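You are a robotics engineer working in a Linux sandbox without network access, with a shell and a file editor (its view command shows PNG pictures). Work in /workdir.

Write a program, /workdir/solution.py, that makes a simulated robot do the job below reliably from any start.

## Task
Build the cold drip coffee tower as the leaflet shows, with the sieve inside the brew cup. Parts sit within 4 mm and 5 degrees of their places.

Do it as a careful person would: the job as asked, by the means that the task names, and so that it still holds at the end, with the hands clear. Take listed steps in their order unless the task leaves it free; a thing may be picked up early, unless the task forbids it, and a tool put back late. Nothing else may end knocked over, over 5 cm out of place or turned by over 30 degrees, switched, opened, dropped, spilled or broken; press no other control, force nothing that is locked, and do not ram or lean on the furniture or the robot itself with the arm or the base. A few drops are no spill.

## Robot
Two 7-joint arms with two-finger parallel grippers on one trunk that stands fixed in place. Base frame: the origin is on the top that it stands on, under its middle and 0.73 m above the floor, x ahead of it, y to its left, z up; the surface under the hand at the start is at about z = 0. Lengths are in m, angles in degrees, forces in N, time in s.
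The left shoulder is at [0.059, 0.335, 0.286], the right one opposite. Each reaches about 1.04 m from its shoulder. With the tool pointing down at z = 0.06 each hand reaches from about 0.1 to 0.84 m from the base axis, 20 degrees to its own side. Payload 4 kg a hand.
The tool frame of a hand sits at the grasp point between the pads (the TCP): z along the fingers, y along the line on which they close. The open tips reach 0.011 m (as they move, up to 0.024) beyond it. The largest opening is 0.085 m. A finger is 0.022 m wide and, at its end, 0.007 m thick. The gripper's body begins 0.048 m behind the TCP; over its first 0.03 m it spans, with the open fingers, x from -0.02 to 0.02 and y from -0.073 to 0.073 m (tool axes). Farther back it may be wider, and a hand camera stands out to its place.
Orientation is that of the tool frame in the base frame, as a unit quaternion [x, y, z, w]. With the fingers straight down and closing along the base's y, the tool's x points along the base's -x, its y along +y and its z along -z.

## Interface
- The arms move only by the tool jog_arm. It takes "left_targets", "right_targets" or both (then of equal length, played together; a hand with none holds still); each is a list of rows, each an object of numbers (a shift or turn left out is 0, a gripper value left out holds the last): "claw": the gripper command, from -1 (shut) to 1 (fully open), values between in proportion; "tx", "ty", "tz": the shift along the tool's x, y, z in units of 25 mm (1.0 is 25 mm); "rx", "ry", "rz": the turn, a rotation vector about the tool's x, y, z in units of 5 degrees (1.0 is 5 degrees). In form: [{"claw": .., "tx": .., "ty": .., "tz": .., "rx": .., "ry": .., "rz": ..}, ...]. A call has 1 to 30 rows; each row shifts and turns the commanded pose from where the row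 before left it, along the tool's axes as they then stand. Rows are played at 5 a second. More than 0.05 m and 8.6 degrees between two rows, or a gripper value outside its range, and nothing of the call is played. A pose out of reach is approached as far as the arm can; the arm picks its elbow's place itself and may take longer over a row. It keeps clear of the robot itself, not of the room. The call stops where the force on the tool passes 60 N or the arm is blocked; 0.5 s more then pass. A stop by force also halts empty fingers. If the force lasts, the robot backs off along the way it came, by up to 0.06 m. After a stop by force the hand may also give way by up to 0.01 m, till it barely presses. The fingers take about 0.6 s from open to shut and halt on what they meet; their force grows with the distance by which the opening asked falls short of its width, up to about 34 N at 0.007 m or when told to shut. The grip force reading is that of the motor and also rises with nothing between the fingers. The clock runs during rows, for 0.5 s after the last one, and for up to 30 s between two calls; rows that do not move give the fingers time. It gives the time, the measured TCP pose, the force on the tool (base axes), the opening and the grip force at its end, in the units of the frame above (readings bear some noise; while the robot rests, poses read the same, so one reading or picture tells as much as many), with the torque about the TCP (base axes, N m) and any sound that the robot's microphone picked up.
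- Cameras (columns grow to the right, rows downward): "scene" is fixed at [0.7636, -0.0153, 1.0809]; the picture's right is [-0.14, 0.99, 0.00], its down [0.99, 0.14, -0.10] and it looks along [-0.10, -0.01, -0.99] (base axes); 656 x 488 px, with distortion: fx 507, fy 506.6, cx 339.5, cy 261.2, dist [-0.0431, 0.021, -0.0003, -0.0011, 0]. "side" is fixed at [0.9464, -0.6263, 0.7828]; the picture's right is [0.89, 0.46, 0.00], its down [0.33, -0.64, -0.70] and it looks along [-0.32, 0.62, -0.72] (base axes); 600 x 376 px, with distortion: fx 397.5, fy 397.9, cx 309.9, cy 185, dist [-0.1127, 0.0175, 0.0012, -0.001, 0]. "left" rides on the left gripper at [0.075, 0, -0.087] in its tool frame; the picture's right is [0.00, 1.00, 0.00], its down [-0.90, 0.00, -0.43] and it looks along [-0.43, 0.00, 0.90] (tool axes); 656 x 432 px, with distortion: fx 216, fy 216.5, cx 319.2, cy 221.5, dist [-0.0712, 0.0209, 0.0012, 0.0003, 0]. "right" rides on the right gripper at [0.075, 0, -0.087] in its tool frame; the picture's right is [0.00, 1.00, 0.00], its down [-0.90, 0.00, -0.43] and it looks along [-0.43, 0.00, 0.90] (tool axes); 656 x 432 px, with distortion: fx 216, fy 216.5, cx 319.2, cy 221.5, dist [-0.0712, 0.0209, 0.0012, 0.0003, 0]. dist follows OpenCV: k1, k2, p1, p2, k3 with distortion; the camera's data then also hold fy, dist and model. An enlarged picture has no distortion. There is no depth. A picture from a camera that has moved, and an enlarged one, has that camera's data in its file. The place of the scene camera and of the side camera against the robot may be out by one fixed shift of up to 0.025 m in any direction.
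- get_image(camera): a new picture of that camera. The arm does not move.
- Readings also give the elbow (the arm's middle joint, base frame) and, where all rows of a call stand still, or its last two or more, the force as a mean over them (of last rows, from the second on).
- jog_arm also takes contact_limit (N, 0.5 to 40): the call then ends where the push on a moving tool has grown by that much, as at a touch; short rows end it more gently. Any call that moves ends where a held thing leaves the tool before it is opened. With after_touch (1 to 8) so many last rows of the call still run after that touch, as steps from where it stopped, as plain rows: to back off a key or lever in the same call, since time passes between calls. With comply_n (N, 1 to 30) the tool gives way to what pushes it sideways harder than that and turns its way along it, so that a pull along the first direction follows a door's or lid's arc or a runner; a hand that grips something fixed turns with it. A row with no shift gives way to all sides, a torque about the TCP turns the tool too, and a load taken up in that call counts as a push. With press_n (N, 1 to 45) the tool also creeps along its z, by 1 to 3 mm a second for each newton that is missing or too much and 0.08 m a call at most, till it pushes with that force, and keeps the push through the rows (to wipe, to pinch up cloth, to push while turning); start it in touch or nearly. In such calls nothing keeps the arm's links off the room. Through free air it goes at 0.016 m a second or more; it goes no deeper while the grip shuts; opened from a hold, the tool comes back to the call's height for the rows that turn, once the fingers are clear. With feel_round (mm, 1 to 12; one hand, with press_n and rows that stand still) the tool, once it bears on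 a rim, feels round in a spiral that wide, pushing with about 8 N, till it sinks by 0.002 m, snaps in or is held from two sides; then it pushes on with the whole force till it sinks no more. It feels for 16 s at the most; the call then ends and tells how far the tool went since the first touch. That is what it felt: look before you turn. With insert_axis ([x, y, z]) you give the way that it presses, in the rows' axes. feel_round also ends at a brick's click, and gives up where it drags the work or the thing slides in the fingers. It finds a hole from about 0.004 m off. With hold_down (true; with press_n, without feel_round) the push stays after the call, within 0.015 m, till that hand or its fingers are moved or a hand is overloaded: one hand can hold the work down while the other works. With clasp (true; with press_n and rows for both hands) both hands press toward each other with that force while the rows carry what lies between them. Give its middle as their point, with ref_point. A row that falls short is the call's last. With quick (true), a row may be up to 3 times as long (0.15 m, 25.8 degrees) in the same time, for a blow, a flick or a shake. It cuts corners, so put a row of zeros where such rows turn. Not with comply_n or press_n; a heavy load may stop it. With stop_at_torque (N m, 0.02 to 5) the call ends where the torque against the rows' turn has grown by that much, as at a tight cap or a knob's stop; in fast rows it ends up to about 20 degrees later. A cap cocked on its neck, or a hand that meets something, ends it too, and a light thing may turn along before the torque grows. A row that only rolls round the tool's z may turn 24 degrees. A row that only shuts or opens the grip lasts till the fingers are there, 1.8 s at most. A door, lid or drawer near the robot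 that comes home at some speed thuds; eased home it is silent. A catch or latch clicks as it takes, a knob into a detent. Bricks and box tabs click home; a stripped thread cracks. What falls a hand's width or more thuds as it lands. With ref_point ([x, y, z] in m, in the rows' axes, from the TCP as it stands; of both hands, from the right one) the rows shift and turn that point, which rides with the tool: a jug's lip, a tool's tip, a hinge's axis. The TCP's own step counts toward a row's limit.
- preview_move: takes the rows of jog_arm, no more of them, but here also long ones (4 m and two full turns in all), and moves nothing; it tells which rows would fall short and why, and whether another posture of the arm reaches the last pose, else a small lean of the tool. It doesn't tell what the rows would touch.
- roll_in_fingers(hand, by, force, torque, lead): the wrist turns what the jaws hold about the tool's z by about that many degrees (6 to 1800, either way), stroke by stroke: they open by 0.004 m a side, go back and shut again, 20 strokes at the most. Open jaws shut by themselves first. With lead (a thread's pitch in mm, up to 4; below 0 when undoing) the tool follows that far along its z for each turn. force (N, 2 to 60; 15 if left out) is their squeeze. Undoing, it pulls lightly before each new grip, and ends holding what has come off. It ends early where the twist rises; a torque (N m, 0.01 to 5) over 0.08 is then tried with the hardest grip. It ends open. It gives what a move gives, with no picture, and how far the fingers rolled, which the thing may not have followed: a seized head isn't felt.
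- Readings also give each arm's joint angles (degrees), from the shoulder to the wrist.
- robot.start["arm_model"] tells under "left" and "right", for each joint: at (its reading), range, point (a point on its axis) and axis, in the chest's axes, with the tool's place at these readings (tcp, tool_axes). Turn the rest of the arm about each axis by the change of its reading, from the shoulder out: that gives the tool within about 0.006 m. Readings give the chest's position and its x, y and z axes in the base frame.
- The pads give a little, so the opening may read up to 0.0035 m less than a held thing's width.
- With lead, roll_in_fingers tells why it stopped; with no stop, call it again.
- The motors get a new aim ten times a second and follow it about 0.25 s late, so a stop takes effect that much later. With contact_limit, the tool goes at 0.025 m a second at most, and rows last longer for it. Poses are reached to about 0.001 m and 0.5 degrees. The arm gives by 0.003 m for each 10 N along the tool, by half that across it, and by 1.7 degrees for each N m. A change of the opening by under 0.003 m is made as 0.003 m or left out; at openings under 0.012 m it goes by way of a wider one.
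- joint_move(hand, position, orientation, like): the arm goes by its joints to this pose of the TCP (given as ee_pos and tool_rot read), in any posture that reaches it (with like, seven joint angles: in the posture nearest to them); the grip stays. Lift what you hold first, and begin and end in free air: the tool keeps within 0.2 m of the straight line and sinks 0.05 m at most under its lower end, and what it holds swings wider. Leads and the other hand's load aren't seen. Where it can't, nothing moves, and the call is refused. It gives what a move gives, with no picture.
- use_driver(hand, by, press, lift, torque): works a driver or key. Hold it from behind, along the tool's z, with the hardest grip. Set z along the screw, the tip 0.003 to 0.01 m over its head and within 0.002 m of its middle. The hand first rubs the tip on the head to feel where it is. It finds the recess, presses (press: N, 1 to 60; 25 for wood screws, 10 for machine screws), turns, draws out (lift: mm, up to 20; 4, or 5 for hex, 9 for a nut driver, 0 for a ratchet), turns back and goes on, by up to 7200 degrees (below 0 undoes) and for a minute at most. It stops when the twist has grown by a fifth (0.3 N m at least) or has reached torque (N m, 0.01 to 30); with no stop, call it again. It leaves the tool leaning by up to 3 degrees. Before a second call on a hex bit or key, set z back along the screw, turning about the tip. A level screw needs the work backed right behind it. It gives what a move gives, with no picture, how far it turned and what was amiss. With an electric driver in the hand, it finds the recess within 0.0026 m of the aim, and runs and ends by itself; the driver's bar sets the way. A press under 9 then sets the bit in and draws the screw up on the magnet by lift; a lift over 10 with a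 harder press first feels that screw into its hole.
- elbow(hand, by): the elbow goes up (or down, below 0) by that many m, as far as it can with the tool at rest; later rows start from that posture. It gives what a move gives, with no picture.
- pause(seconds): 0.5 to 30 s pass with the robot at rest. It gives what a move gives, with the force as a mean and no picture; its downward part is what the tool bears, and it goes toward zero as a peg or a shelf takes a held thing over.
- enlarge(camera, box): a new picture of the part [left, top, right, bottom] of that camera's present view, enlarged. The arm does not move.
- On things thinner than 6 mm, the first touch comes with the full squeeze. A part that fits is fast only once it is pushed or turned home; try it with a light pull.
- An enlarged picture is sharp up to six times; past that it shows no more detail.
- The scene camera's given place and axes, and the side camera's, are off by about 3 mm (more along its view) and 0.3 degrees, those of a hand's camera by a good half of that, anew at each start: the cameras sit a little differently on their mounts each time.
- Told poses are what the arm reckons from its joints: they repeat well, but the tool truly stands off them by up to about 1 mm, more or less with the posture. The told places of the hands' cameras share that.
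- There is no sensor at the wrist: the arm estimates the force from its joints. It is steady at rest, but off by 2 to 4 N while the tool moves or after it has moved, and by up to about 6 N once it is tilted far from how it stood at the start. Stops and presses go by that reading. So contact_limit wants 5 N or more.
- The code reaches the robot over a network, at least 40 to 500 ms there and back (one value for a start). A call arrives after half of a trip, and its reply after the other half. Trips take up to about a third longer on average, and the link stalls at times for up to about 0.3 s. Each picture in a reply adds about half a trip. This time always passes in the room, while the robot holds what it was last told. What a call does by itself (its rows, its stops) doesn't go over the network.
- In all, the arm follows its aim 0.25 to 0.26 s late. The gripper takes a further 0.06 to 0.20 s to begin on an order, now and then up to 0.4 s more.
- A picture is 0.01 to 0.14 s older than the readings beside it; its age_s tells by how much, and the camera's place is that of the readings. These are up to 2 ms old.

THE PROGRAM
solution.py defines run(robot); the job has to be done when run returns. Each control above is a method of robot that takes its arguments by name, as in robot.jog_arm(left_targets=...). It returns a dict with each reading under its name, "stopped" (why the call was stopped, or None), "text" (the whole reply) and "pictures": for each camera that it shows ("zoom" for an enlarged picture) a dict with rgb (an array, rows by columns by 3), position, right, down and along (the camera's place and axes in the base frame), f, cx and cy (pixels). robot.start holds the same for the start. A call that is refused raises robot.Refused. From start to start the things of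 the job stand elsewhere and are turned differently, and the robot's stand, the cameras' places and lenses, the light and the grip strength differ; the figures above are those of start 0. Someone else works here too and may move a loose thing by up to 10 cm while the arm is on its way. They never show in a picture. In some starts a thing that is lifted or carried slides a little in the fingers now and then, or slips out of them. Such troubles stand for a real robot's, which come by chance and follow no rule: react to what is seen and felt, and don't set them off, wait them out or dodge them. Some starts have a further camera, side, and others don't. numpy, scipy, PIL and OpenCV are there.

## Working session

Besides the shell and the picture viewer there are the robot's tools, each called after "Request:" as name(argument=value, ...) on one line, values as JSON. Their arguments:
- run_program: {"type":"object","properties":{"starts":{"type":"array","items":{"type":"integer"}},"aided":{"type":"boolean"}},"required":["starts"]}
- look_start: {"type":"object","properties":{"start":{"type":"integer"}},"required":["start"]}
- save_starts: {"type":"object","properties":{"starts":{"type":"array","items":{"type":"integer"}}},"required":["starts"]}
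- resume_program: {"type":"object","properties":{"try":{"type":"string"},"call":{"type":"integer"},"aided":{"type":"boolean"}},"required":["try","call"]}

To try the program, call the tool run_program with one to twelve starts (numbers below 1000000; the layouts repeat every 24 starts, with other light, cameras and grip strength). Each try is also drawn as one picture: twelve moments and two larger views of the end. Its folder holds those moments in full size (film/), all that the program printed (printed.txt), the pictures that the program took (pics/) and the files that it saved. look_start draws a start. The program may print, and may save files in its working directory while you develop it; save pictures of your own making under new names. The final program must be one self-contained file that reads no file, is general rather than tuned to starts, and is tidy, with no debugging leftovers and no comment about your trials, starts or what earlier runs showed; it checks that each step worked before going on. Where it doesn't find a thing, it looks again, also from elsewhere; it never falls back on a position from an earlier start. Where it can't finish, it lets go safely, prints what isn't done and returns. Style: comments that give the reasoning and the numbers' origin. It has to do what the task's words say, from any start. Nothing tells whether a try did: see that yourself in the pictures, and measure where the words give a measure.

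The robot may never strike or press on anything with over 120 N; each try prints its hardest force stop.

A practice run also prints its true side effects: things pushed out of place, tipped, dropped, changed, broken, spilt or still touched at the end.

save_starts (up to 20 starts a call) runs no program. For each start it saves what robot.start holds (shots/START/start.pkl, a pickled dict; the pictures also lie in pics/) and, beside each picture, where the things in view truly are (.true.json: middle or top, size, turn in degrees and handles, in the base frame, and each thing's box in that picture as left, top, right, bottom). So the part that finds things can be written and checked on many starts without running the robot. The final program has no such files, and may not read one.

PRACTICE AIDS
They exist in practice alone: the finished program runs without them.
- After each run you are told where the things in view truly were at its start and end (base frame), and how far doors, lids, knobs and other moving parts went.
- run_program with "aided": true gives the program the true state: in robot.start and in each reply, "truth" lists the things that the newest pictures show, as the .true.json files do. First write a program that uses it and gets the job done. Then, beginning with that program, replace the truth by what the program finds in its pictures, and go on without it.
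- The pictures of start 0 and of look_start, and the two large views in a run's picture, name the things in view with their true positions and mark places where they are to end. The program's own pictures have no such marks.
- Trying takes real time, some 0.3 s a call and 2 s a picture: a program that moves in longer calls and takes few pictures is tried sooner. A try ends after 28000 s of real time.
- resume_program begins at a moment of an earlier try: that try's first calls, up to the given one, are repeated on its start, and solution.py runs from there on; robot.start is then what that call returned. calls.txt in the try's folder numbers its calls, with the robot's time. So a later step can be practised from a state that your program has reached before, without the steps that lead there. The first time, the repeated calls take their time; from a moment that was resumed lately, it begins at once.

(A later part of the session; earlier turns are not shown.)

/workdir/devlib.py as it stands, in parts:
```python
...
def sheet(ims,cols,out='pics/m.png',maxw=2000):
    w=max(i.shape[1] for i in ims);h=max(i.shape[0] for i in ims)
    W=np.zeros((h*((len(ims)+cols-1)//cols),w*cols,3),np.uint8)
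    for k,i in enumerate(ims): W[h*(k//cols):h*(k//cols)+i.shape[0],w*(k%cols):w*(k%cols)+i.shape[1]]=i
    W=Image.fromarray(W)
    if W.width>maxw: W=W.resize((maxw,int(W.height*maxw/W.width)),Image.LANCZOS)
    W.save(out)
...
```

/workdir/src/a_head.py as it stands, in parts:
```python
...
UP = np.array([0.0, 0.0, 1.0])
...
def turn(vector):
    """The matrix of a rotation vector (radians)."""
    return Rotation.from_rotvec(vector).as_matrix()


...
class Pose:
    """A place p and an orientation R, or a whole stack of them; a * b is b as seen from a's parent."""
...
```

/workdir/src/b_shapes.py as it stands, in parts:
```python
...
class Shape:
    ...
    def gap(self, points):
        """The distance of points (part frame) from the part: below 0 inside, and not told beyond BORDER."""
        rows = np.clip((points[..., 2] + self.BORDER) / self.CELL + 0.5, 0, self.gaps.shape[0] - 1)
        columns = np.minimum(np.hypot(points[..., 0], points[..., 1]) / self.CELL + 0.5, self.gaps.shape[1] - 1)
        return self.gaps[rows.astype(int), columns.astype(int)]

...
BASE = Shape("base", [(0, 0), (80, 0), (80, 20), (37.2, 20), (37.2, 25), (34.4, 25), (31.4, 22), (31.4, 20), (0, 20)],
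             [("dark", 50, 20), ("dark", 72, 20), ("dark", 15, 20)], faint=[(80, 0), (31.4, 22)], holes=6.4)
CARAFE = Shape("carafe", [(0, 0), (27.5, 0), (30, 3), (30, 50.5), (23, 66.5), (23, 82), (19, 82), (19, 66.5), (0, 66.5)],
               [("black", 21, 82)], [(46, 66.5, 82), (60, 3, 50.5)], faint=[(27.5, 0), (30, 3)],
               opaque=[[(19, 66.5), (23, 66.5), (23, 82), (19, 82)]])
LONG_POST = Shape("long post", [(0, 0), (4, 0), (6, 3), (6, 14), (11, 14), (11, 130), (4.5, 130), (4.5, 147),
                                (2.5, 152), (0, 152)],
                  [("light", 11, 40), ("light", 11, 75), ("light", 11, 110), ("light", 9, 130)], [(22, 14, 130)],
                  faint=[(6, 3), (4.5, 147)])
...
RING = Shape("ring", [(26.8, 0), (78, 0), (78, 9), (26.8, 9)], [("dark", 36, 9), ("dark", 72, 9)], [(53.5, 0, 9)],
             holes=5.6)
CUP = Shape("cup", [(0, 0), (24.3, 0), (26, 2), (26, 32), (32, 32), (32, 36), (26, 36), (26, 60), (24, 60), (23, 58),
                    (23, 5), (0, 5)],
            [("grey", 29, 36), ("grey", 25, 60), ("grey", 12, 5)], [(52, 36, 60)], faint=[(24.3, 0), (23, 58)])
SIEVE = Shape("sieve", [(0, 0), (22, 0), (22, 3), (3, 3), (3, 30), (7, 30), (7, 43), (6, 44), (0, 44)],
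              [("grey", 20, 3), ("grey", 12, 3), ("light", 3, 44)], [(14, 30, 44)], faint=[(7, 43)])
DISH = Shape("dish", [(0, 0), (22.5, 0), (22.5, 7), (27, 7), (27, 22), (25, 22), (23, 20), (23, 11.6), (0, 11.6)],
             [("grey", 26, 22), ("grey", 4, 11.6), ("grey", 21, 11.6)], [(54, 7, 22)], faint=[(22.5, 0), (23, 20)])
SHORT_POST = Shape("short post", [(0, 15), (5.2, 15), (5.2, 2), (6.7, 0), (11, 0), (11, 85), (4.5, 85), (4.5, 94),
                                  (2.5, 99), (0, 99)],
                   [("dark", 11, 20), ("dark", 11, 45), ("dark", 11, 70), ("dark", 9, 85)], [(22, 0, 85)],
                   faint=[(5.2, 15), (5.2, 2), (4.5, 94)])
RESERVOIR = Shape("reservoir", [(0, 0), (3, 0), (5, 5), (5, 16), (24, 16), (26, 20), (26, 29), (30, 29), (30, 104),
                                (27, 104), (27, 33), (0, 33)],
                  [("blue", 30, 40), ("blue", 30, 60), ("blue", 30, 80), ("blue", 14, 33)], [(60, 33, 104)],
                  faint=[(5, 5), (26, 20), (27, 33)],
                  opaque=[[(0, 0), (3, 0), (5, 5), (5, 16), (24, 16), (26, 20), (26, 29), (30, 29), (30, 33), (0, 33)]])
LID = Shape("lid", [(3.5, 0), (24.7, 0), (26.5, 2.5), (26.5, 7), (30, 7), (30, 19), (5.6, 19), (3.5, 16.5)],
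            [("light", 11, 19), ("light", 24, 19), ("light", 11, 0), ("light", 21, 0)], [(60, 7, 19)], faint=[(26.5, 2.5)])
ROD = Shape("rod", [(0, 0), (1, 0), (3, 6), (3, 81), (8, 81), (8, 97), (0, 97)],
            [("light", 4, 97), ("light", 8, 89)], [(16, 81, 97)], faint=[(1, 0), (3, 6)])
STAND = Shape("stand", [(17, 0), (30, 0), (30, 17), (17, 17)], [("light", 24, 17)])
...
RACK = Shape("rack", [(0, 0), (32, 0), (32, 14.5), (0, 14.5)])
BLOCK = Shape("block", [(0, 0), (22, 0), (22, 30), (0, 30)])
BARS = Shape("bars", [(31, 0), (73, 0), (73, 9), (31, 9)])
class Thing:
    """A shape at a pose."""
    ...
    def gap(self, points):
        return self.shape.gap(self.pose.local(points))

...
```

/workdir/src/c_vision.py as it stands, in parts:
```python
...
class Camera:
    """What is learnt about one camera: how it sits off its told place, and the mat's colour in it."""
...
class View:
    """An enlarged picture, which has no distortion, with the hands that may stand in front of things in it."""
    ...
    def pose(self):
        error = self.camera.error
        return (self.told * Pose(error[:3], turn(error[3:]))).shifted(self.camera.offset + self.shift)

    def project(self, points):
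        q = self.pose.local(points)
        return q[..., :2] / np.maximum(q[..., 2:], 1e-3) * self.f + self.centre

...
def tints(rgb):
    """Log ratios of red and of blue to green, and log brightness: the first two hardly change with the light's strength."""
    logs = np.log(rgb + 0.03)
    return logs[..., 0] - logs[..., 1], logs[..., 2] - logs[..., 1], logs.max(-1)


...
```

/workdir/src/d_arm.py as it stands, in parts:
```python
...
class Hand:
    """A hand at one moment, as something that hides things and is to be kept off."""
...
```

View /workdir/pics/m.png

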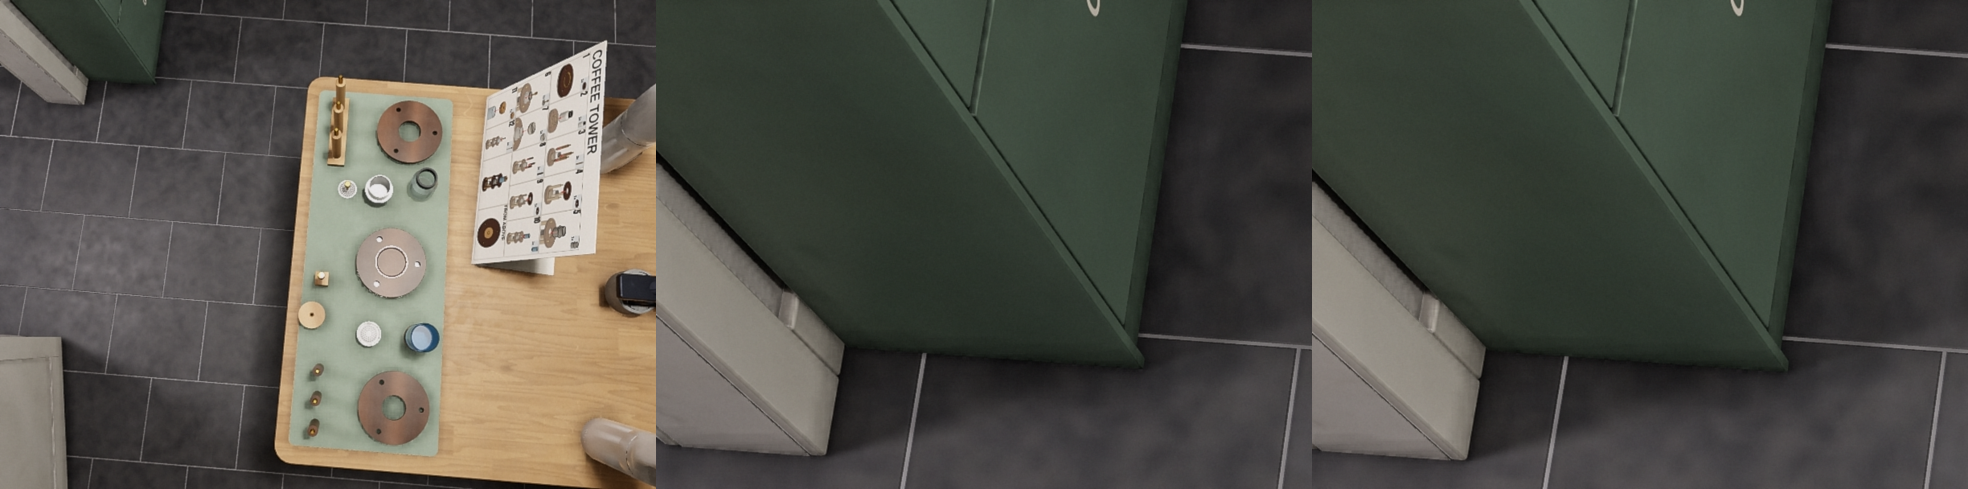

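```bash
cd /workdir; ls shots | tr '\n' ' '; ls shots/2 shots/2/pics; python -c "
import json
t=json.load(open('shots/2/pics/000_scene.true.json'))
print(type(t)); 
for x in (t if isinstance(t,list) else t['things']): print(x)
" | cut -c1-330
```

```text
0 1 10 11 12 13 14 15 16 17 18 19 2 20 21 22 23 3 4 5 6 7 8 9 shots/2:
pics
start.pkl

shots/2/pics:
000_left.json
000_left.png
000_left.true.json
000_right.json
000_right.png
000_right.true.json
000_scene.json
000_scene.png
000_scene.true.json
000_side.json
000_side.png
000_side.true.json
<class 'dict'>
{'name': 'long post', 'centre': [0.695, -0.275, 0.085], 'size': [0.022, 0.022, 0.152], 'yaw': 90.0, 'tilt': 0, 'foot_top_z': [0.009, 0.161], 'box': [332, 125, 342, 157]}
{'name': 'short post', 'centre': [0.695, 0.225, 0.058], 'size': [0.022, 0.022, 0.099], 'yaw': 90.0, 'tilt': 0, 'foot_top_z': [0.008, 0.107], 'box': [313, 365, 325, 378]}
{'name': 'long post', 'centre': [0.695, -0.335, 0.085], 'size': [0.022, 0.022, 0.152], 'yaw': 90.0, 'tilt': 0, 'foot_top_z': [0.009, 0.161], 'box': [334, 98, 345, 131]}
{'name': 'short post', 'centre': [0.695, 0.285, 0.058], 'size': [0.022, 0.022, 0.099], 'yaw': 90.0, 'tilt': 0, 'foot_top_z': [0.008, 0.107], 'box': [310, 392, 323, 408]}
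{'name': 'long post', 'centre': [0.695, -0.395, 0.085], 'size': [0.022, 0.022, 0.152], 'yaw': 90.0, 'tilt': 0, 'foot_top_z': [0.009, 0.161], 'box': [337, 72, 346, 107]}
{'name': 'short post', 'centre': [0.695, 0.345, 0.058], 'size': [0.022, 0.022, 0.099], 'yaw': 90.0, 'tilt': 0, 'foot_top_z': [0.008, 0.107], 'box': [308, 421, 320, 439]}
{'name': 'wooden ring', 'centre': [0.525, -0.345, 0.023], 'size': [0.156, 0.154, 0.009], 'yaw': 90.0, 'tilt': 0, 'foot_top_z': [0.018, 0.027], 'box': [378, 97, 445, 161]}
{'name': 'wooden ring', 'centre': [0.525, 0.295, 0.023], 'size': [0.156, 0.154, 0.009], 'yaw': 90.0, 'tilt': 0, 'foot_top_z': [0.018, 0.027], 'box': [359, 372, 432, 447]}
{'name': 'small carafe', 'centre': [0.488, -0.211, 0.049], 'size': [0.06, 0.06, 0.082], 'yaw': -97.0, 'tilt': 0, 'foot_top_z': [0.008, 0.09], 'box': [411, 166, 440, 199]}
{'name': 'steel brew cup', 'centre': [0.59, -0.19, 0.038], 'size': [0.064, 0.064, 0.06], 'yaw': 90.0, 'tilt': 0, 'foot_top_z': [0.008, 0.068], 'box': [367, 173, 395, 203]}
{'name': 'coffee sieve', 'centre': [0.663, -0.195, 0.03], 'size': [0.044, 0.044, 0.044], 'yaw': 110.0, 'tilt': 0, 'foot_top_z': [0.008, 0.052], 'box': [339, 179, 358, 197]}
{'name': 'white drip dish', 'centre': [0.59, 0.14, 0.019], 'size': [0.054, 0.054, 0.022], 'yaw': 90.0, 'tilt': 0, 'foot_top_z': [0.008, 0.03], 'box': [358, 322, 383, 347]}
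{'name': 'blue water reservoir', 'centre': [0.48, 0.14, 0.061], 'size': [0.06, 0.06, 0.104], 'yaw': 90.0, 'tilt': 0, 'foot_top_z': [0.009, 0.113], 'box': [407, 323, 442, 353]}
{'name': 'reservoir lid', 'centre': [0.721, 0.108, 0.018], 'size': [0.06, 0.06, 0.019], 'yaw': 110.0, 'tilt': 0, 'foot_top_z': [0.008, 0.027], 'box': [298, 302, 325, 329]}
{'name': 'brass valve rod', 'centre': [0.704, 0.026, 0.057], 'size': [0.016, 0.016, 0.097], 'yaw': 90.0, 'tilt': 1, 'foot_top_z': [0.008, 0.105], 'box': [318, 271, 325, 280]}
{'name': 'coffee tower leaflet', 'centre': [0.253, -0.243, 0.133], 'size': [0.42, 0.193, 0.265], 'yaw': 87.0, 'tilt': 0, 'foot_top_z': [0.0, 0.265], 'box': [473, 38, 610, 275]}
```

Request:
save_starts(starts=[24,25,26,27,28,29,30,31,32,33,34,35,36,37,38,39,40,41,42,43])

```text
shots/24: start.pkl, pics/000_scene.true.json, pics/000_right.true.json, pics/000_left.true.json, pics/000_side.true.json
shots/25: start.pkl, pics/000_scene.true.json, pics/000_right.true.json, pics/000_left.true.json, pics/000_side.true.json
shots/26: start.pkl, pics/000_scene.true.json, pics/000_right.true.json, pics/000_left.true.json, pics/000_side.true.json
shots/27: start.pkl, pics/000_scene.true.json, pics/000_right.true.json, pics/000_left.true.json, pics/000_side.true.json
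shots/28: start.pkl, pics/000_scene.true.json, pics/000_right.true.json, pics/000_left.true.json, pics/000_side.true.json
shots/29: start.pkl, pics/000_scene.true.json, pics/000_right.true.json, pics/000_left.true.json, pics/000_side.true.json
shots/30: start.pkl, pics/000_scene.true.json, pics/000_right.true.json, pics/000_left.true.json, pics/000_side.true.json
shots/31: start.pkl, pics/000_scene.true.json, pics/000_right.true.json, pics/000_left.true.json, pics/000_side.true.json
shots/32: start.pkl, pics/000_scene.true.json, pics/000_right.true.json, pics/000_left.true.json, pics/000_side.true.json
shots/33: start.pkl, pics/000_scene.true.json, pics/000_right.true.json, pics/000_left.true.json, pics/000_side.true.json
shots/34: start.pkl, pics/000_scene.true.json, pics/000_right.true.json, pics/000_left.true.json, pics/000_side.true.json
shots/35: start.pkl, pics/000_scene.true.json, pics/000_right.true.json, pics/000_left.true.json, pics/000_side.true.json
shots/36: start.pkl, pics/000_scene.true.json, pics/000_right.true.json, pics/000_left.true.json, pics/000_side.true.json
shots/37: start.pkl, pics/000_scene.true.json, pics/000_right.true.json, pics/000_left.true.json, pics/000_side.true.json
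shots/38: start.pkl, pics/000_scene.true.json, pics/000_right.true.json, pics/000_left.true.json, pics/000_side.true.json
shots/39: start.pkl, pics/000_scene.true.json, pics/000_right.true.json, pics/000_left.true.json, pics/000_side.true.json
shots/40: start.pkl, pics/000_scene.true.json, pics/000_right.true.json, pics/000_left.true.json, pics/000_side.true.json
shots/41: start.pkl, pics/000_scene.true.json, pics/000_right.true.json, pics/000_left.true.json, pics/000_side.true.json
shots/42: start.pkl, pics/000_scene.true.json, pics/000_right.true.json, pics/000_left.true.json, pics/000_side.true.json
shots/43: start.pkl, pics/000_scene.true.json, pics/000_right.true.json, pics/000_left.true.json, pics/000_side.true.json
```

```bash
cd /workdir; cat > t6.py <<'E'
from devlib import *
ims=[]
for n in range(20,44):
    im=np.array(Image.open(f'shots/{n}/pics/000_scene.png').convert('RGB'))
    im=cv2.resize(im,None,fx=330/im.shape[1],fy=330/im.shape[1],interpolation=cv2.INTER_AREA); cv2.putText(im,str(n),(3,14),0,0.5,(255,255,0),1); ims.append(im)
sheet(ims,6)
t=json.load(open('shots/2/pics/000_scene.true.json')); print(t.keys())
E
python t6.py
```

```text
dict_keys(['time_s', 'things'])
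```

View /workdir/pics/m.png

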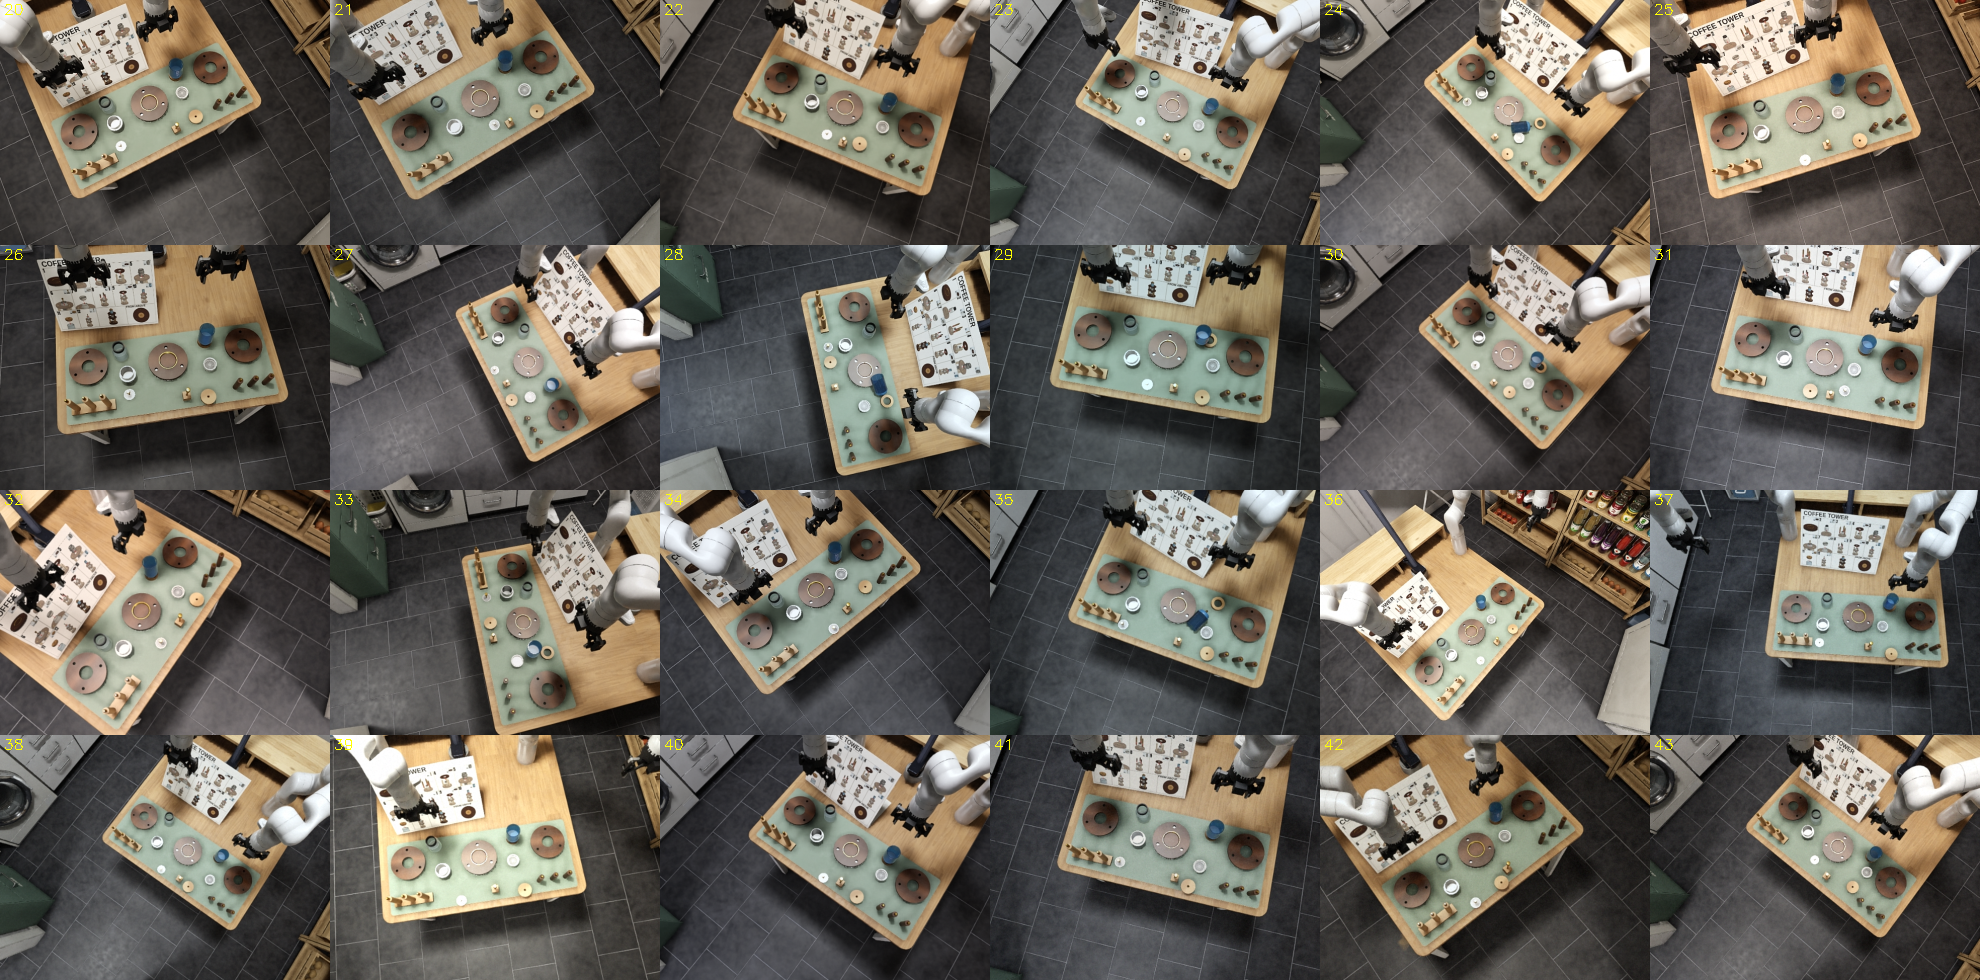

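```bash
cd /workdir; cat >> devlib.py <<'E'

SHAPES={s.name:s for s in (BASE,CARAFE,LONG_POST,RING,CUP,SIEVE,DISH,SHORT_POST,RESERVOIR,LID,ROD,STAND,RACK,BLOCK,BARS)}
TRUE={'long post':LONG_POST,'short post':SHORT_POST,'wooden ring':RING,'small carafe':CARAFE,'steel brew cup':CUP,'coffee sieve':SIEVE,'white drip dish':DISH,'blue water reservoir':RESERVOIR,'reservoir lid':LID,'brass valve rod':ROD}
class FakeRobot:
    def __init__(s,start): s.start=start
def shot(n,cam='scene',up=1):
    st=pickle.load(open(f'/workdir/shots/{n}/start.pkl','rb')); p=dict(st['pictures'][cam]); c=Camera(FakeRobot(st),cam)
    K=np.array([[p['f'],0,p['cx']],[0,p.get('fy',p['f']),p['cy']],[0,0,1]]); h,w=p['rgb'].shape[:2]
    N=np.array([[p['f']*up,0,(p['cx']+.5)*up-.5],[0,p['f']*up,(p['cy']+.5)*up-.5],[0,0,1]])
    m=cv2.initUndistortRectifyMap(K,np.array(p.get('dist',[0]*5),float),None,N,(int(w*up),int(h*up)),cv2.CV_32FC1)
    p.update(rgb=cv2.remap(np.asarray(p['rgb']),*m,cv2.INTER_CUBIC),f=N[0,0],cx=N[0,2],cy=N[1,2])
    truth=json.load(open(f'/workdir/shots/{n}/pics/000_{cam}.true.json'))['things']
    return View(p,c),truth,st
def true_things(truth):
    out=[]
    for t in truth:
        s=TRUE.get(t['name'])
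        if s and t['tilt']<3: out.append(Thing(s,Pose((*t['centre'][:2],t['foot_top_z'][0]),turn(UP*np.pi))))
    return out
class Cam: pass
def th(t): return Thing(SHAPES[t[0]],Pose(t[1],t[2]))
def vw(d,cams=None):
    c=(cams or {}).get(d['name']) or Cam(); c.name=d['name']; c.error=d['error']; c.offset=d['offset']; c.mat=d['mat']
    hands=[]
    for p,R,lo,hi in d['hands']:
        h=Hand(Pose(p,R),0.05); h.low,h.high=lo,hi; hands.append(h)
    p=dict(d['pic']); p['rgb']=cv2.imdecode(p['rgb'],cv2.IMREAD_UNCHANGED)
    v=View(p,c,hands); v.shift=d['shift']; return v
def load(path):
    d=pickle.load(open(glob.glob(path+'*')[0],'rb'))
    if 'views' in d: d['views']=[vw(v) for v in d['views']]
    for k in ('thing','found'):
        if k in d: d[k]=th(d[k])
    for k in ('others','before','tower','fixtures','loose','things','all'):
        if k in d: d[k]=[th(t) for t in d[k]]
    return d
E
cat > t7.py <<'E'
from devlib import *
rows={}
for n in range(44):
    v,truth,st=shot(n)
    things=true_things(truth)
    ring=[t for t in things if t.shape is RING]
    yo=max(t.pose.p[1] for t in things if t.shape is SHORT_POST)-0.345
    def col(P):
        px=v.project(P).astype(np.float32); return cv2.remap(v.rgb,px[None,:,0],px[None,:,1],cv2.INTER_LINEAR)[0]
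    g=np.array([(x,y+yo,0.008) for x in np.linspace(.45,.72,10) for y in np.linspace(-.44,.39,30)])
    mat=np.median(col(g),0)
    tab=np.median(col(np.array([(0.40,y+yo,0) for y in np.linspace(-.3,.3,30)])),0)
    print(n,mat.round(2),np.round(tints(mat),2),'table',np.round(tints(tab),2), 'yo %.2f'%yo)
E
python t7.py
```

```text
0 [0.61 0.61 0.53] [-0.   -0.14 -0.44] table [ 0.17 -0.28 -0.2 ] yo 0.00
1 [0.59 0.59 0.51] [ 0.01 -0.14 -0.48] table [ 0.22 -0.3  -0.27] yo 0.10
2 [0.63 0.64 0.57] [-0.02 -0.12 -0.4 ] table [ 0.16 -0.22 -0.19] yo 0.00
3 [0.64 0.64 0.56] [ 0.01 -0.13 -0.39] table [ 0.16 -0.25 -0.15] yo 0.00
4 [0.49 0.51 0.45] [-0.03 -0.11 -0.62] table [ 0.16 -0.21 -0.36] yo 0.10
5 [0.56 0.57 0.51] [-0.02 -0.11 -0.52] table [ 0.2  -0.27 -0.33] yo 0.10
6 [0.52 0.54 0.48] [-0.02 -0.1  -0.57] table [ 0.21 -0.25 -0.42] yo 0.00
7 [0.63 0.65 0.59] [-0.02 -0.09 -0.39] table [ 0.18 -0.23 -0.16] yo 0.10
8 [0.64 0.68 0.63] [-0.07 -0.08 -0.34] table [ 0.16 -0.24 -0.23] yo 0.00
9 [0.55 0.56 0.48] [-0.01 -0.13 -0.53] table [ 0.22 -0.3  -0.37] yo 0.00
10 [0.67 0.72 0.64] [-0.06 -0.11 -0.29] table [ 0.13 -0.22 -0.1 ] yo 0.00
11 [0.59 0.58 0.49] [ 0.01 -0.17 -0.48] table [ 0.19 -0.27 -0.29] yo 0.10
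12 [0.59 0.61 0.53] [-0.05 -0.14 -0.44] table [ 0.18 -0.31 -0.22] yo -0.05
13 [0.56 0.54 0.46] [ 0.04 -0.16 -0.52] table [ 0.33 -0.41 -0.48] yo 0.10
14 [0.6  0.62 0.55] [-0.02 -0.12 -0.43] table [ 0.15 -0.24 -0.2 ] yo 0.10
15 [0.55 0.57 0.49] [-0.04 -0.14 -0.51] table [ 0.19 -0.26 -0.24] yo 0.05
16 [0.6  0.62 0.54] [-0.04 -0.13 -0.43] table [ 0.18 -0.24 -0.27] yo 0.00
17 [0.56 0.57 0.49] [-0.02 -0.16 -0.5 ] table [ 0.18 -0.3  -0.23] yo 0.00
18 [0.61 0.64 0.56] [-0.05 -0.14 -0.4 ] table [ 0.14 -0.28 -0.23] yo 0.00
19 [0.72 0.75 0.66] [-0.03 -0.12 -0.25] table [ 0.18 -0.32 -0.18] yo 0.00
20 [0.62 0.63 0.53] [-0.02 -0.16 -0.42] table [ 0.25 -0.34 -0.4 ] yo 0.10
21 [0.54 0.56 0.48] [-0.03 -0.16 -0.52] table [ 0.16 -0.27 -0.26] yo 0.00
22 [0.58 0.58 0.49] [-0.01 -0.17 -0.49] table [ 0.22 -0.32 -0.24] yo 0.00
23 [0.65 0.68 0.61] [-0.04 -0.1  -0.34] table [ 0.14 -0.2  -0.22] yo 0.00
24 [0.69 0.69 0.6 ] [-0.   -0.14 -0.32] table [ 0.16 -0.28 -0.06] yo 0.00
25 [0.74 0.71 0.6 ] [ 0.04 -0.16 -0.27] table [ 0.2  -0.3  -0.06] yo 0.10
26 [0.53 0.56 0.47] [-0.05 -0.16 -0.53] table [ 0.2  -0.34 -0.38] yo 0.00
27 [0.65 0.67 0.6 ] [-0.02 -0.1  -0.36] table [ 0.17 -0.24 -0.17] yo 0.00
28 [0.56 0.63 0.58] [-0.11 -0.08 -0.41] table [ 0.11 -0.22 -0.24] yo 0.10
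29 [0.52 0.6  0.54] [-0.13 -0.09 -0.47] table [ 0.12 -0.27 -0.44] yo 0.10
30 [0.62 0.63 0.55] [-0.02 -0.14 -0.41] table [ 0.19 -0.27 -0.17] yo 0.00
31 [0.68 0.71 0.66] [-0.05 -0.07 -0.29] table [ 0.13 -0.22 -0.12] yo 0.10
32 [0.69 0.69 0.6 ] [-0.   -0.13 -0.33] table [ 0.25 -0.36 -0.19] yo 0.00
33 [0.58 0.59 0.49] [-0.02 -0.18 -0.47] table [ 0.18 -0.26 -0.24] yo 0.00
34 [0.54 0.57 0.5 ] [-0.05 -0.12 -0.51] table [ 0.16 -0.26 -0.3 ] yo 0.00
35 [0.56 0.61 0.55] [-0.08 -0.08 -0.45] table [ 0.14 -0.25 -0.37] yo 0.10
36 [0.76 0.79 0.69] [-0.04 -0.13 -0.2 ] table [ 0.15 -0.27 -0.04] yo -0.05
37 [0.55 0.61 0.57] [-0.1  -0.08 -0.44] table [ 0.12 -0.24 -0.27] yo 0.10
38 [0.63 0.67 0.62] [-0.07 -0.08 -0.35] table [ 0.15 -0.23 -0.25] yo 0.10
39 [0.8  0.83 0.71] [-0.04 -0.15 -0.15] table [ 0.14 -0.3   0.02] yo 0.05
40 [0.55 0.57 0.5 ] [-0.04 -0.12 -0.51] table [ 0.15 -0.21 -0.34] yo 0.00
41 [0.56 0.6  0.55] [-0.07 -0.09 -0.46] table [ 0.15 -0.21 -0.27] yo 0.00
42 [0.52 0.52 0.43] [-0.   -0.19 -0.6 ] table [ 0.22 -0.35 -0.35] yo 0.00
43 [0.6  0.61 0.54] [-0.02 -0.13 -0.44] table [ 0.19 -0.28 -0.2 ] yo 0.00
```

```bash
cd /workdir; cat > t7.py <<'E'
from devlib import *
import collections
stat=collections.defaultdict(list)
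for n in range(44):
    v,truth,st=shot(n)
    things=true_things(truth)
    rod=[t for t in truth if t['name']=='brass valve rod']
    ys=[t.pose.p[1] for t in things if t.shape is SHORT_POST]
    yo=np.mean(ys)-0.285
    def col(P):
        px=v.project(P).astype(np.float32); return cv2.remap(v.rgb,px[None,:,0],px[None,:,1],cv2.INTER_LINEAR)[0]
    base=Thing(BASE,Pose((0.55,-0.025+yo,0.008),turn(UP*np.pi)))
    g=np.array([(x,y+yo,0.008) for x in np.linspace(.45,.72,20) for y in np.linspace(-.44,.39,60)])
    ok=np.min([t.gap(g+UP*0.01) for t in things+[base]],0)>0.02
    c=col(g[ok]); r,b,l=tints(c)
    mat=np.median(c,0)
    tab=np.median(col(np.array([(0.40,y+yo,0) for y in np.linspace(-.3,.3,30)])),0)
    print(n,mat.round(2),np.round(tints(mat),2),'r',np.percentile(r,(10,50,90)).round(2),'b',np.percentile(b,(10,50,90)).round(2),'l',np.percentile(l,(10,50,90)).round(2),'table',np.round(tints(tab),2), 'yo %.2f'%yo)
E
python t7.py; python -c "
from PIL import Image; import numpy as np
a=np.array(Image.open('runs/010_start2/pics/007_zoom.png')); print(a[290:310,350:380].mean((0,1)), a[20:50,110:140].mean((0,1)))"
```

```text
0 [0.65 0.67 0.58] [-0.04 -0.14 -0.35] r [-0.06 -0.05 -0.02] b [-0.2  -0.14 -0.12] l [-0.63 -0.34 -0.28] table [ 0.17 -0.28 -0.2 ] yo 0.00
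1 [0.63 0.65 0.58] [-0.04 -0.11 -0.38] r [-0.06 -0.04 -0.03] b [-0.16 -0.11 -0.1 ] l [-0.6  -0.38 -0.33] table [ 0.22 -0.3  -0.27] yo 0.10
2 [0.65 0.68 0.61] [-0.05 -0.11 -0.34] r [-0.06 -0.05 -0.04] b [-0.16 -0.11 -0.09] l [-0.53 -0.33 -0.28] table [ 0.16 -0.22 -0.19] yo 0.00
3 [0.68 0.71 0.63] [-0.04 -0.11 -0.31] r [-0.09 -0.06 -0.01] b [-0.18 -0.11 -0.09] l [-0.81 -0.3  -0.22] table [ 0.16 -0.25 -0.15] yo 0.00
4 [0.52 0.56 0.5 ] [-0.07 -0.1  -0.53] r [-0.11 -0.09  0.02] b [-0.18 -0.1  -0.08] l [-1.1  -0.51 -0.44] table [ 0.16 -0.21 -0.36] yo 0.10
5 [0.59 0.63 0.57] [-0.06 -0.09 -0.42] r [-0.09 -0.07 -0.05] b [-0.13 -0.09 -0.07] l [-0.83 -0.41 -0.35] table [ 0.2  -0.27 -0.33] yo 0.10
6 [0.55 0.59 0.53] [-0.06 -0.09 -0.49] r [-0.08 -0.07  0.07] b [-0.18 -0.09 -0.08] l [-0.89 -0.48 -0.42] table [ 0.21 -0.25 -0.42] yo 0.00
7 [0.68 0.71 0.65] [-0.04 -0.09 -0.3 ] r [-0.07 -0.05  0.06] b [-0.15 -0.09 -0.07] l [-0.64 -0.29 -0.25] table [ 0.18 -0.23 -0.16] yo 0.10
8 [0.69 0.74 0.69] [-0.07 -0.07 -0.26] r [-0.1  -0.08 -0.07] b [-0.1  -0.07 -0.06] l [-0.48 -0.25 -0.2 ] table [ 0.16 -0.24 -0.23] yo 0.00
9 [0.57 0.6  0.53] [-0.05 -0.12 -0.45] r [-0.07 -0.06 -0.03] b [-0.17 -0.12 -0.1 ] l [-0.73 -0.44 -0.38] table [ 0.22 -0.3  -0.37] yo 0.00
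10 [0.71 0.77 0.7 ] [-0.08 -0.1  -0.22] r [-0.11 -0.08 -0.07] b [-0.16 -0.1  -0.08] l [-0.59 -0.22 -0.16] table [ 0.13 -0.22 -0.1 ] yo 0.00
11 [0.62 0.62 0.53] [-0.01 -0.16 -0.42] r [-0.02 -0.02  0.02] b [-0.21 -0.16 -0.14] l [-0.69 -0.42 -0.36] table [ 0.19 -0.27 -0.29] yo 0.10
12 [0.64 0.7  0.62] [-0.09 -0.12 -0.31] r [-0.1  -0.09 -0.01] b [-0.19 -0.12 -0.11] l [-0.56 -0.31 -0.26] table [ 0.18 -0.31 -0.22] yo -0.05
13 [0.61 0.61 0.53] [ 0.   -0.14 -0.44] r [-0.02 -0.01  0.02] b [-0.2  -0.14 -0.13] l [-0.69 -0.44 -0.38] table [ 0.33 -0.41 -0.48] yo 0.10
14 [0.64 0.68 0.61] [-0.06 -0.11 -0.34] r [-0.08 -0.07 -0.06] b [-0.14 -0.1  -0.09] l [-0.53 -0.33 -0.28] table [ 0.15 -0.24 -0.2 ] yo 0.10
15 [0.6  0.64 0.57] [-0.06 -0.11 -0.4 ] r [-0.08 -0.07 -0.01] b [-0.16 -0.11 -0.1 ] l [-0.7  -0.39 -0.32] table [ 0.19 -0.26 -0.24] yo 0.05
16 [0.64 0.67 0.6 ] [-0.05 -0.12 -0.35] r [-0.07 -0.06 -0.04] b [-0.19 -0.11 -0.1 ] l [-0.74 -0.34 -0.27] table [ 0.18 -0.24 -0.27] yo 0.00
17 [0.6  0.64 0.55] [-0.06 -0.14 -0.4 ] r [-0.07 -0.06 -0.03] b [-0.18 -0.14 -0.12] l [-0.54 -0.4  -0.34] table [ 0.18 -0.3  -0.23] yo 0.00
18 [0.65 0.7  0.63] [-0.07 -0.1  -0.32] r [-0.1  -0.08 -0.03] b [-0.17 -0.1  -0.09] l [-0.57 -0.31 -0.26] table [ 0.14 -0.28 -0.23] yo 0.00
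19 [0.77 0.82 0.73] [-0.06 -0.1  -0.17] r [-0.08 -0.07 -0.05] b [-0.16 -0.1  -0.09] l [-0.38 -0.16 -0.11] table [ 0.18 -0.32 -0.18] yo 0.00
20 [0.65 0.68 0.59] [-0.05 -0.14 -0.34] r [-0.06 -0.06  0.05] b [-0.22 -0.14 -0.13] l [-0.5  -0.33 -0.29] table [ 0.25 -0.34 -0.4 ] yo 0.10
21 [0.59 0.63 0.56] [-0.07 -0.12 -0.41] r [-0.09 -0.08 -0.06] b [-0.17 -0.12 -0.1 ] l [-0.68 -0.41 -0.35] table [ 0.16 -0.27 -0.26] yo 0.00
22 [0.62 0.64 0.55] [-0.03 -0.15 -0.4 ] r [-0.06 -0.05  0.18] b [-0.31 -0.15 -0.14] l [-0.7  -0.38 -0.33] table [ 0.22 -0.32 -0.24] yo 0.00
23 [0.68 0.74 0.67] [-0.07 -0.09 -0.26] r [-0.09 -0.08  0.01] b [-0.16 -0.09 -0.08] l [-0.49 -0.26 -0.21] table [ 0.14 -0.2  -0.22] yo 0.00
24 [0.74 0.77 0.67] [-0.04 -0.14 -0.22] r [-0.05 -0.05  0.01] b [-0.19 -0.13 -0.12] l [-0.53 -0.22 -0.17] table [ 0.16 -0.28 -0.06] yo 0.00
25 [0.77 0.78 0.67] [-0.01 -0.14 -0.21] r [-0.02 -0.01  0.  ] b [-0.18 -0.14 -0.13] l [-0.34 -0.21 -0.16] table [ 0.2  -0.3  -0.06] yo 0.10
26 [0.56 0.61 0.53] [-0.07 -0.13 -0.45] r [-0.09 -0.08 -0.02] b [-0.19 -0.13 -0.12] l [-0.65 -0.44 -0.38] table [ 0.2  -0.34 -0.38] yo 0.00
27 [0.68 0.71 0.64] [-0.04 -0.1  -0.3 ] r [-0.07 -0.05  0.02] b [-0.17 -0.1  -0.08] l [-0.74 -0.29 -0.23] table [ 0.17 -0.24 -0.17] yo 0.00
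28 [0.61 0.69 0.63] [-0.12 -0.08 -0.33] r [-0.14 -0.13 -0.  ] b [-0.15 -0.08 -0.07] l [-0.58 -0.33 -0.27] table [ 0.11 -0.22 -0.24] yo 0.10
29 [0.55 0.65 0.6 ] [-0.16 -0.09 -0.38] r [-0.18 -0.17 -0.13] b [-0.14 -0.08 -0.07] l [-0.61 -0.38 -0.31] table [ 0.12 -0.27 -0.44] yo 0.10
30 [0.66 0.69 0.61] [-0.03 -0.11 -0.33] r [-0.06 -0.05  0.14] b [-0.2  -0.11 -0.1 ] l [-0.8  -0.32 -0.25] table [ 0.19 -0.27 -0.17] yo 0.00
31 [0.71 0.77 0.72] [-0.08 -0.06 -0.22] r [-0.11 -0.09 -0.07] b [-0.11 -0.06 -0.05] l [-0.47 -0.22 -0.16] table [ 0.13 -0.22 -0.12] yo 0.10
32 [0.73 0.75 0.67] [-0.02 -0.1  -0.25] r [-0.05 -0.03 -0.02] b [-0.16 -0.1  -0.09] l [-0.45 -0.24 -0.18] table [ 0.25 -0.36 -0.19] yo 0.00
33 [0.61 0.65 0.57] [-0.06 -0.13 -0.39] r [-0.08 -0.07 -0.01] b [-0.19 -0.13 -0.11] l [-0.75 -0.38 -0.32] table [ 0.18 -0.26 -0.24] yo 0.00
34 [0.58 0.64 0.6 ] [-0.09 -0.08 -0.39] r [-0.12 -0.11  0.02] b [-0.15 -0.07 -0.06] l [-0.72 -0.39 -0.32] table [ 0.16 -0.26 -0.3 ] yo 0.00
35 [0.59 0.68 0.63] [-0.13 -0.08 -0.34] r [-0.16 -0.14 -0.02] b [-0.15 -0.07 -0.06] l [-0.84 -0.34 -0.28] table [ 0.14 -0.25 -0.37] yo 0.10
36 [0.8  0.84 0.76] [-0.05 -0.11 -0.13] r [-0.07 -0.06 -0.02] b [-0.14 -0.11 -0.1 ] l [-0.21 -0.13 -0.09] table [ 0.15 -0.27 -0.04] yo -0.05
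37 [0.59 0.68 0.64] [-0.13 -0.06 -0.34] r [-0.16 -0.15 -0.07] b [-0.11 -0.06 -0.05] l [-0.55 -0.33 -0.27] table [ 0.12 -0.24 -0.27] yo 0.10
38 [0.65 0.72 0.66] [-0.1  -0.09 -0.29] r [-0.11 -0.1  -0.02] b [-0.12 -0.09 -0.08] l [-0.4  -0.29 -0.24] table [ 0.15 -0.23 -0.25] yo 0.10
39 [0.83 0.89 0.77] [-0.07 -0.14 -0.08] r [-0.09 -0.07 -0.05] b [-0.21 -0.13 -0.12] l [-0.37 -0.08 -0.02] table [ 0.14 -0.3   0.02] yo 0.05
40 [0.58 0.64 0.59] [-0.09 -0.08 -0.4 ] r [-0.11 -0.1  -0.09] b [-0.13 -0.08 -0.07] l [-0.86 -0.4  -0.31] table [ 0.15 -0.21 -0.34] yo 0.00
41 [0.6  0.66 0.6 ] [-0.09 -0.08 -0.38] r [-0.12 -0.1  -0.08] b [-0.11 -0.08 -0.07] l [-0.61 -0.37 -0.32] table [ 0.15 -0.21 -0.27] yo 0.00
42 [0.57 0.61 0.52] [-0.07 -0.16 -0.44] r [-0.09 -0.07 -0.06] b [-0.2  -0.16 -0.14] l [-0.65 -0.44 -0.37] table [ 0.22 -0.35 -0.35] yo 0.00
43 [0.64 0.68 0.6 ] [-0.06 -0.12 -0.34] r [-0.08 -0.07 -0.05] b [-0.16 -0.12 -0.11] l [-0.5  -0.33 -0.27] table [ 0.19 -0.28 -0.2 ] yo 0.00
[156.33833333 163.83       146.48333333] [54.88777778 65.37222222 54.72      ]
```

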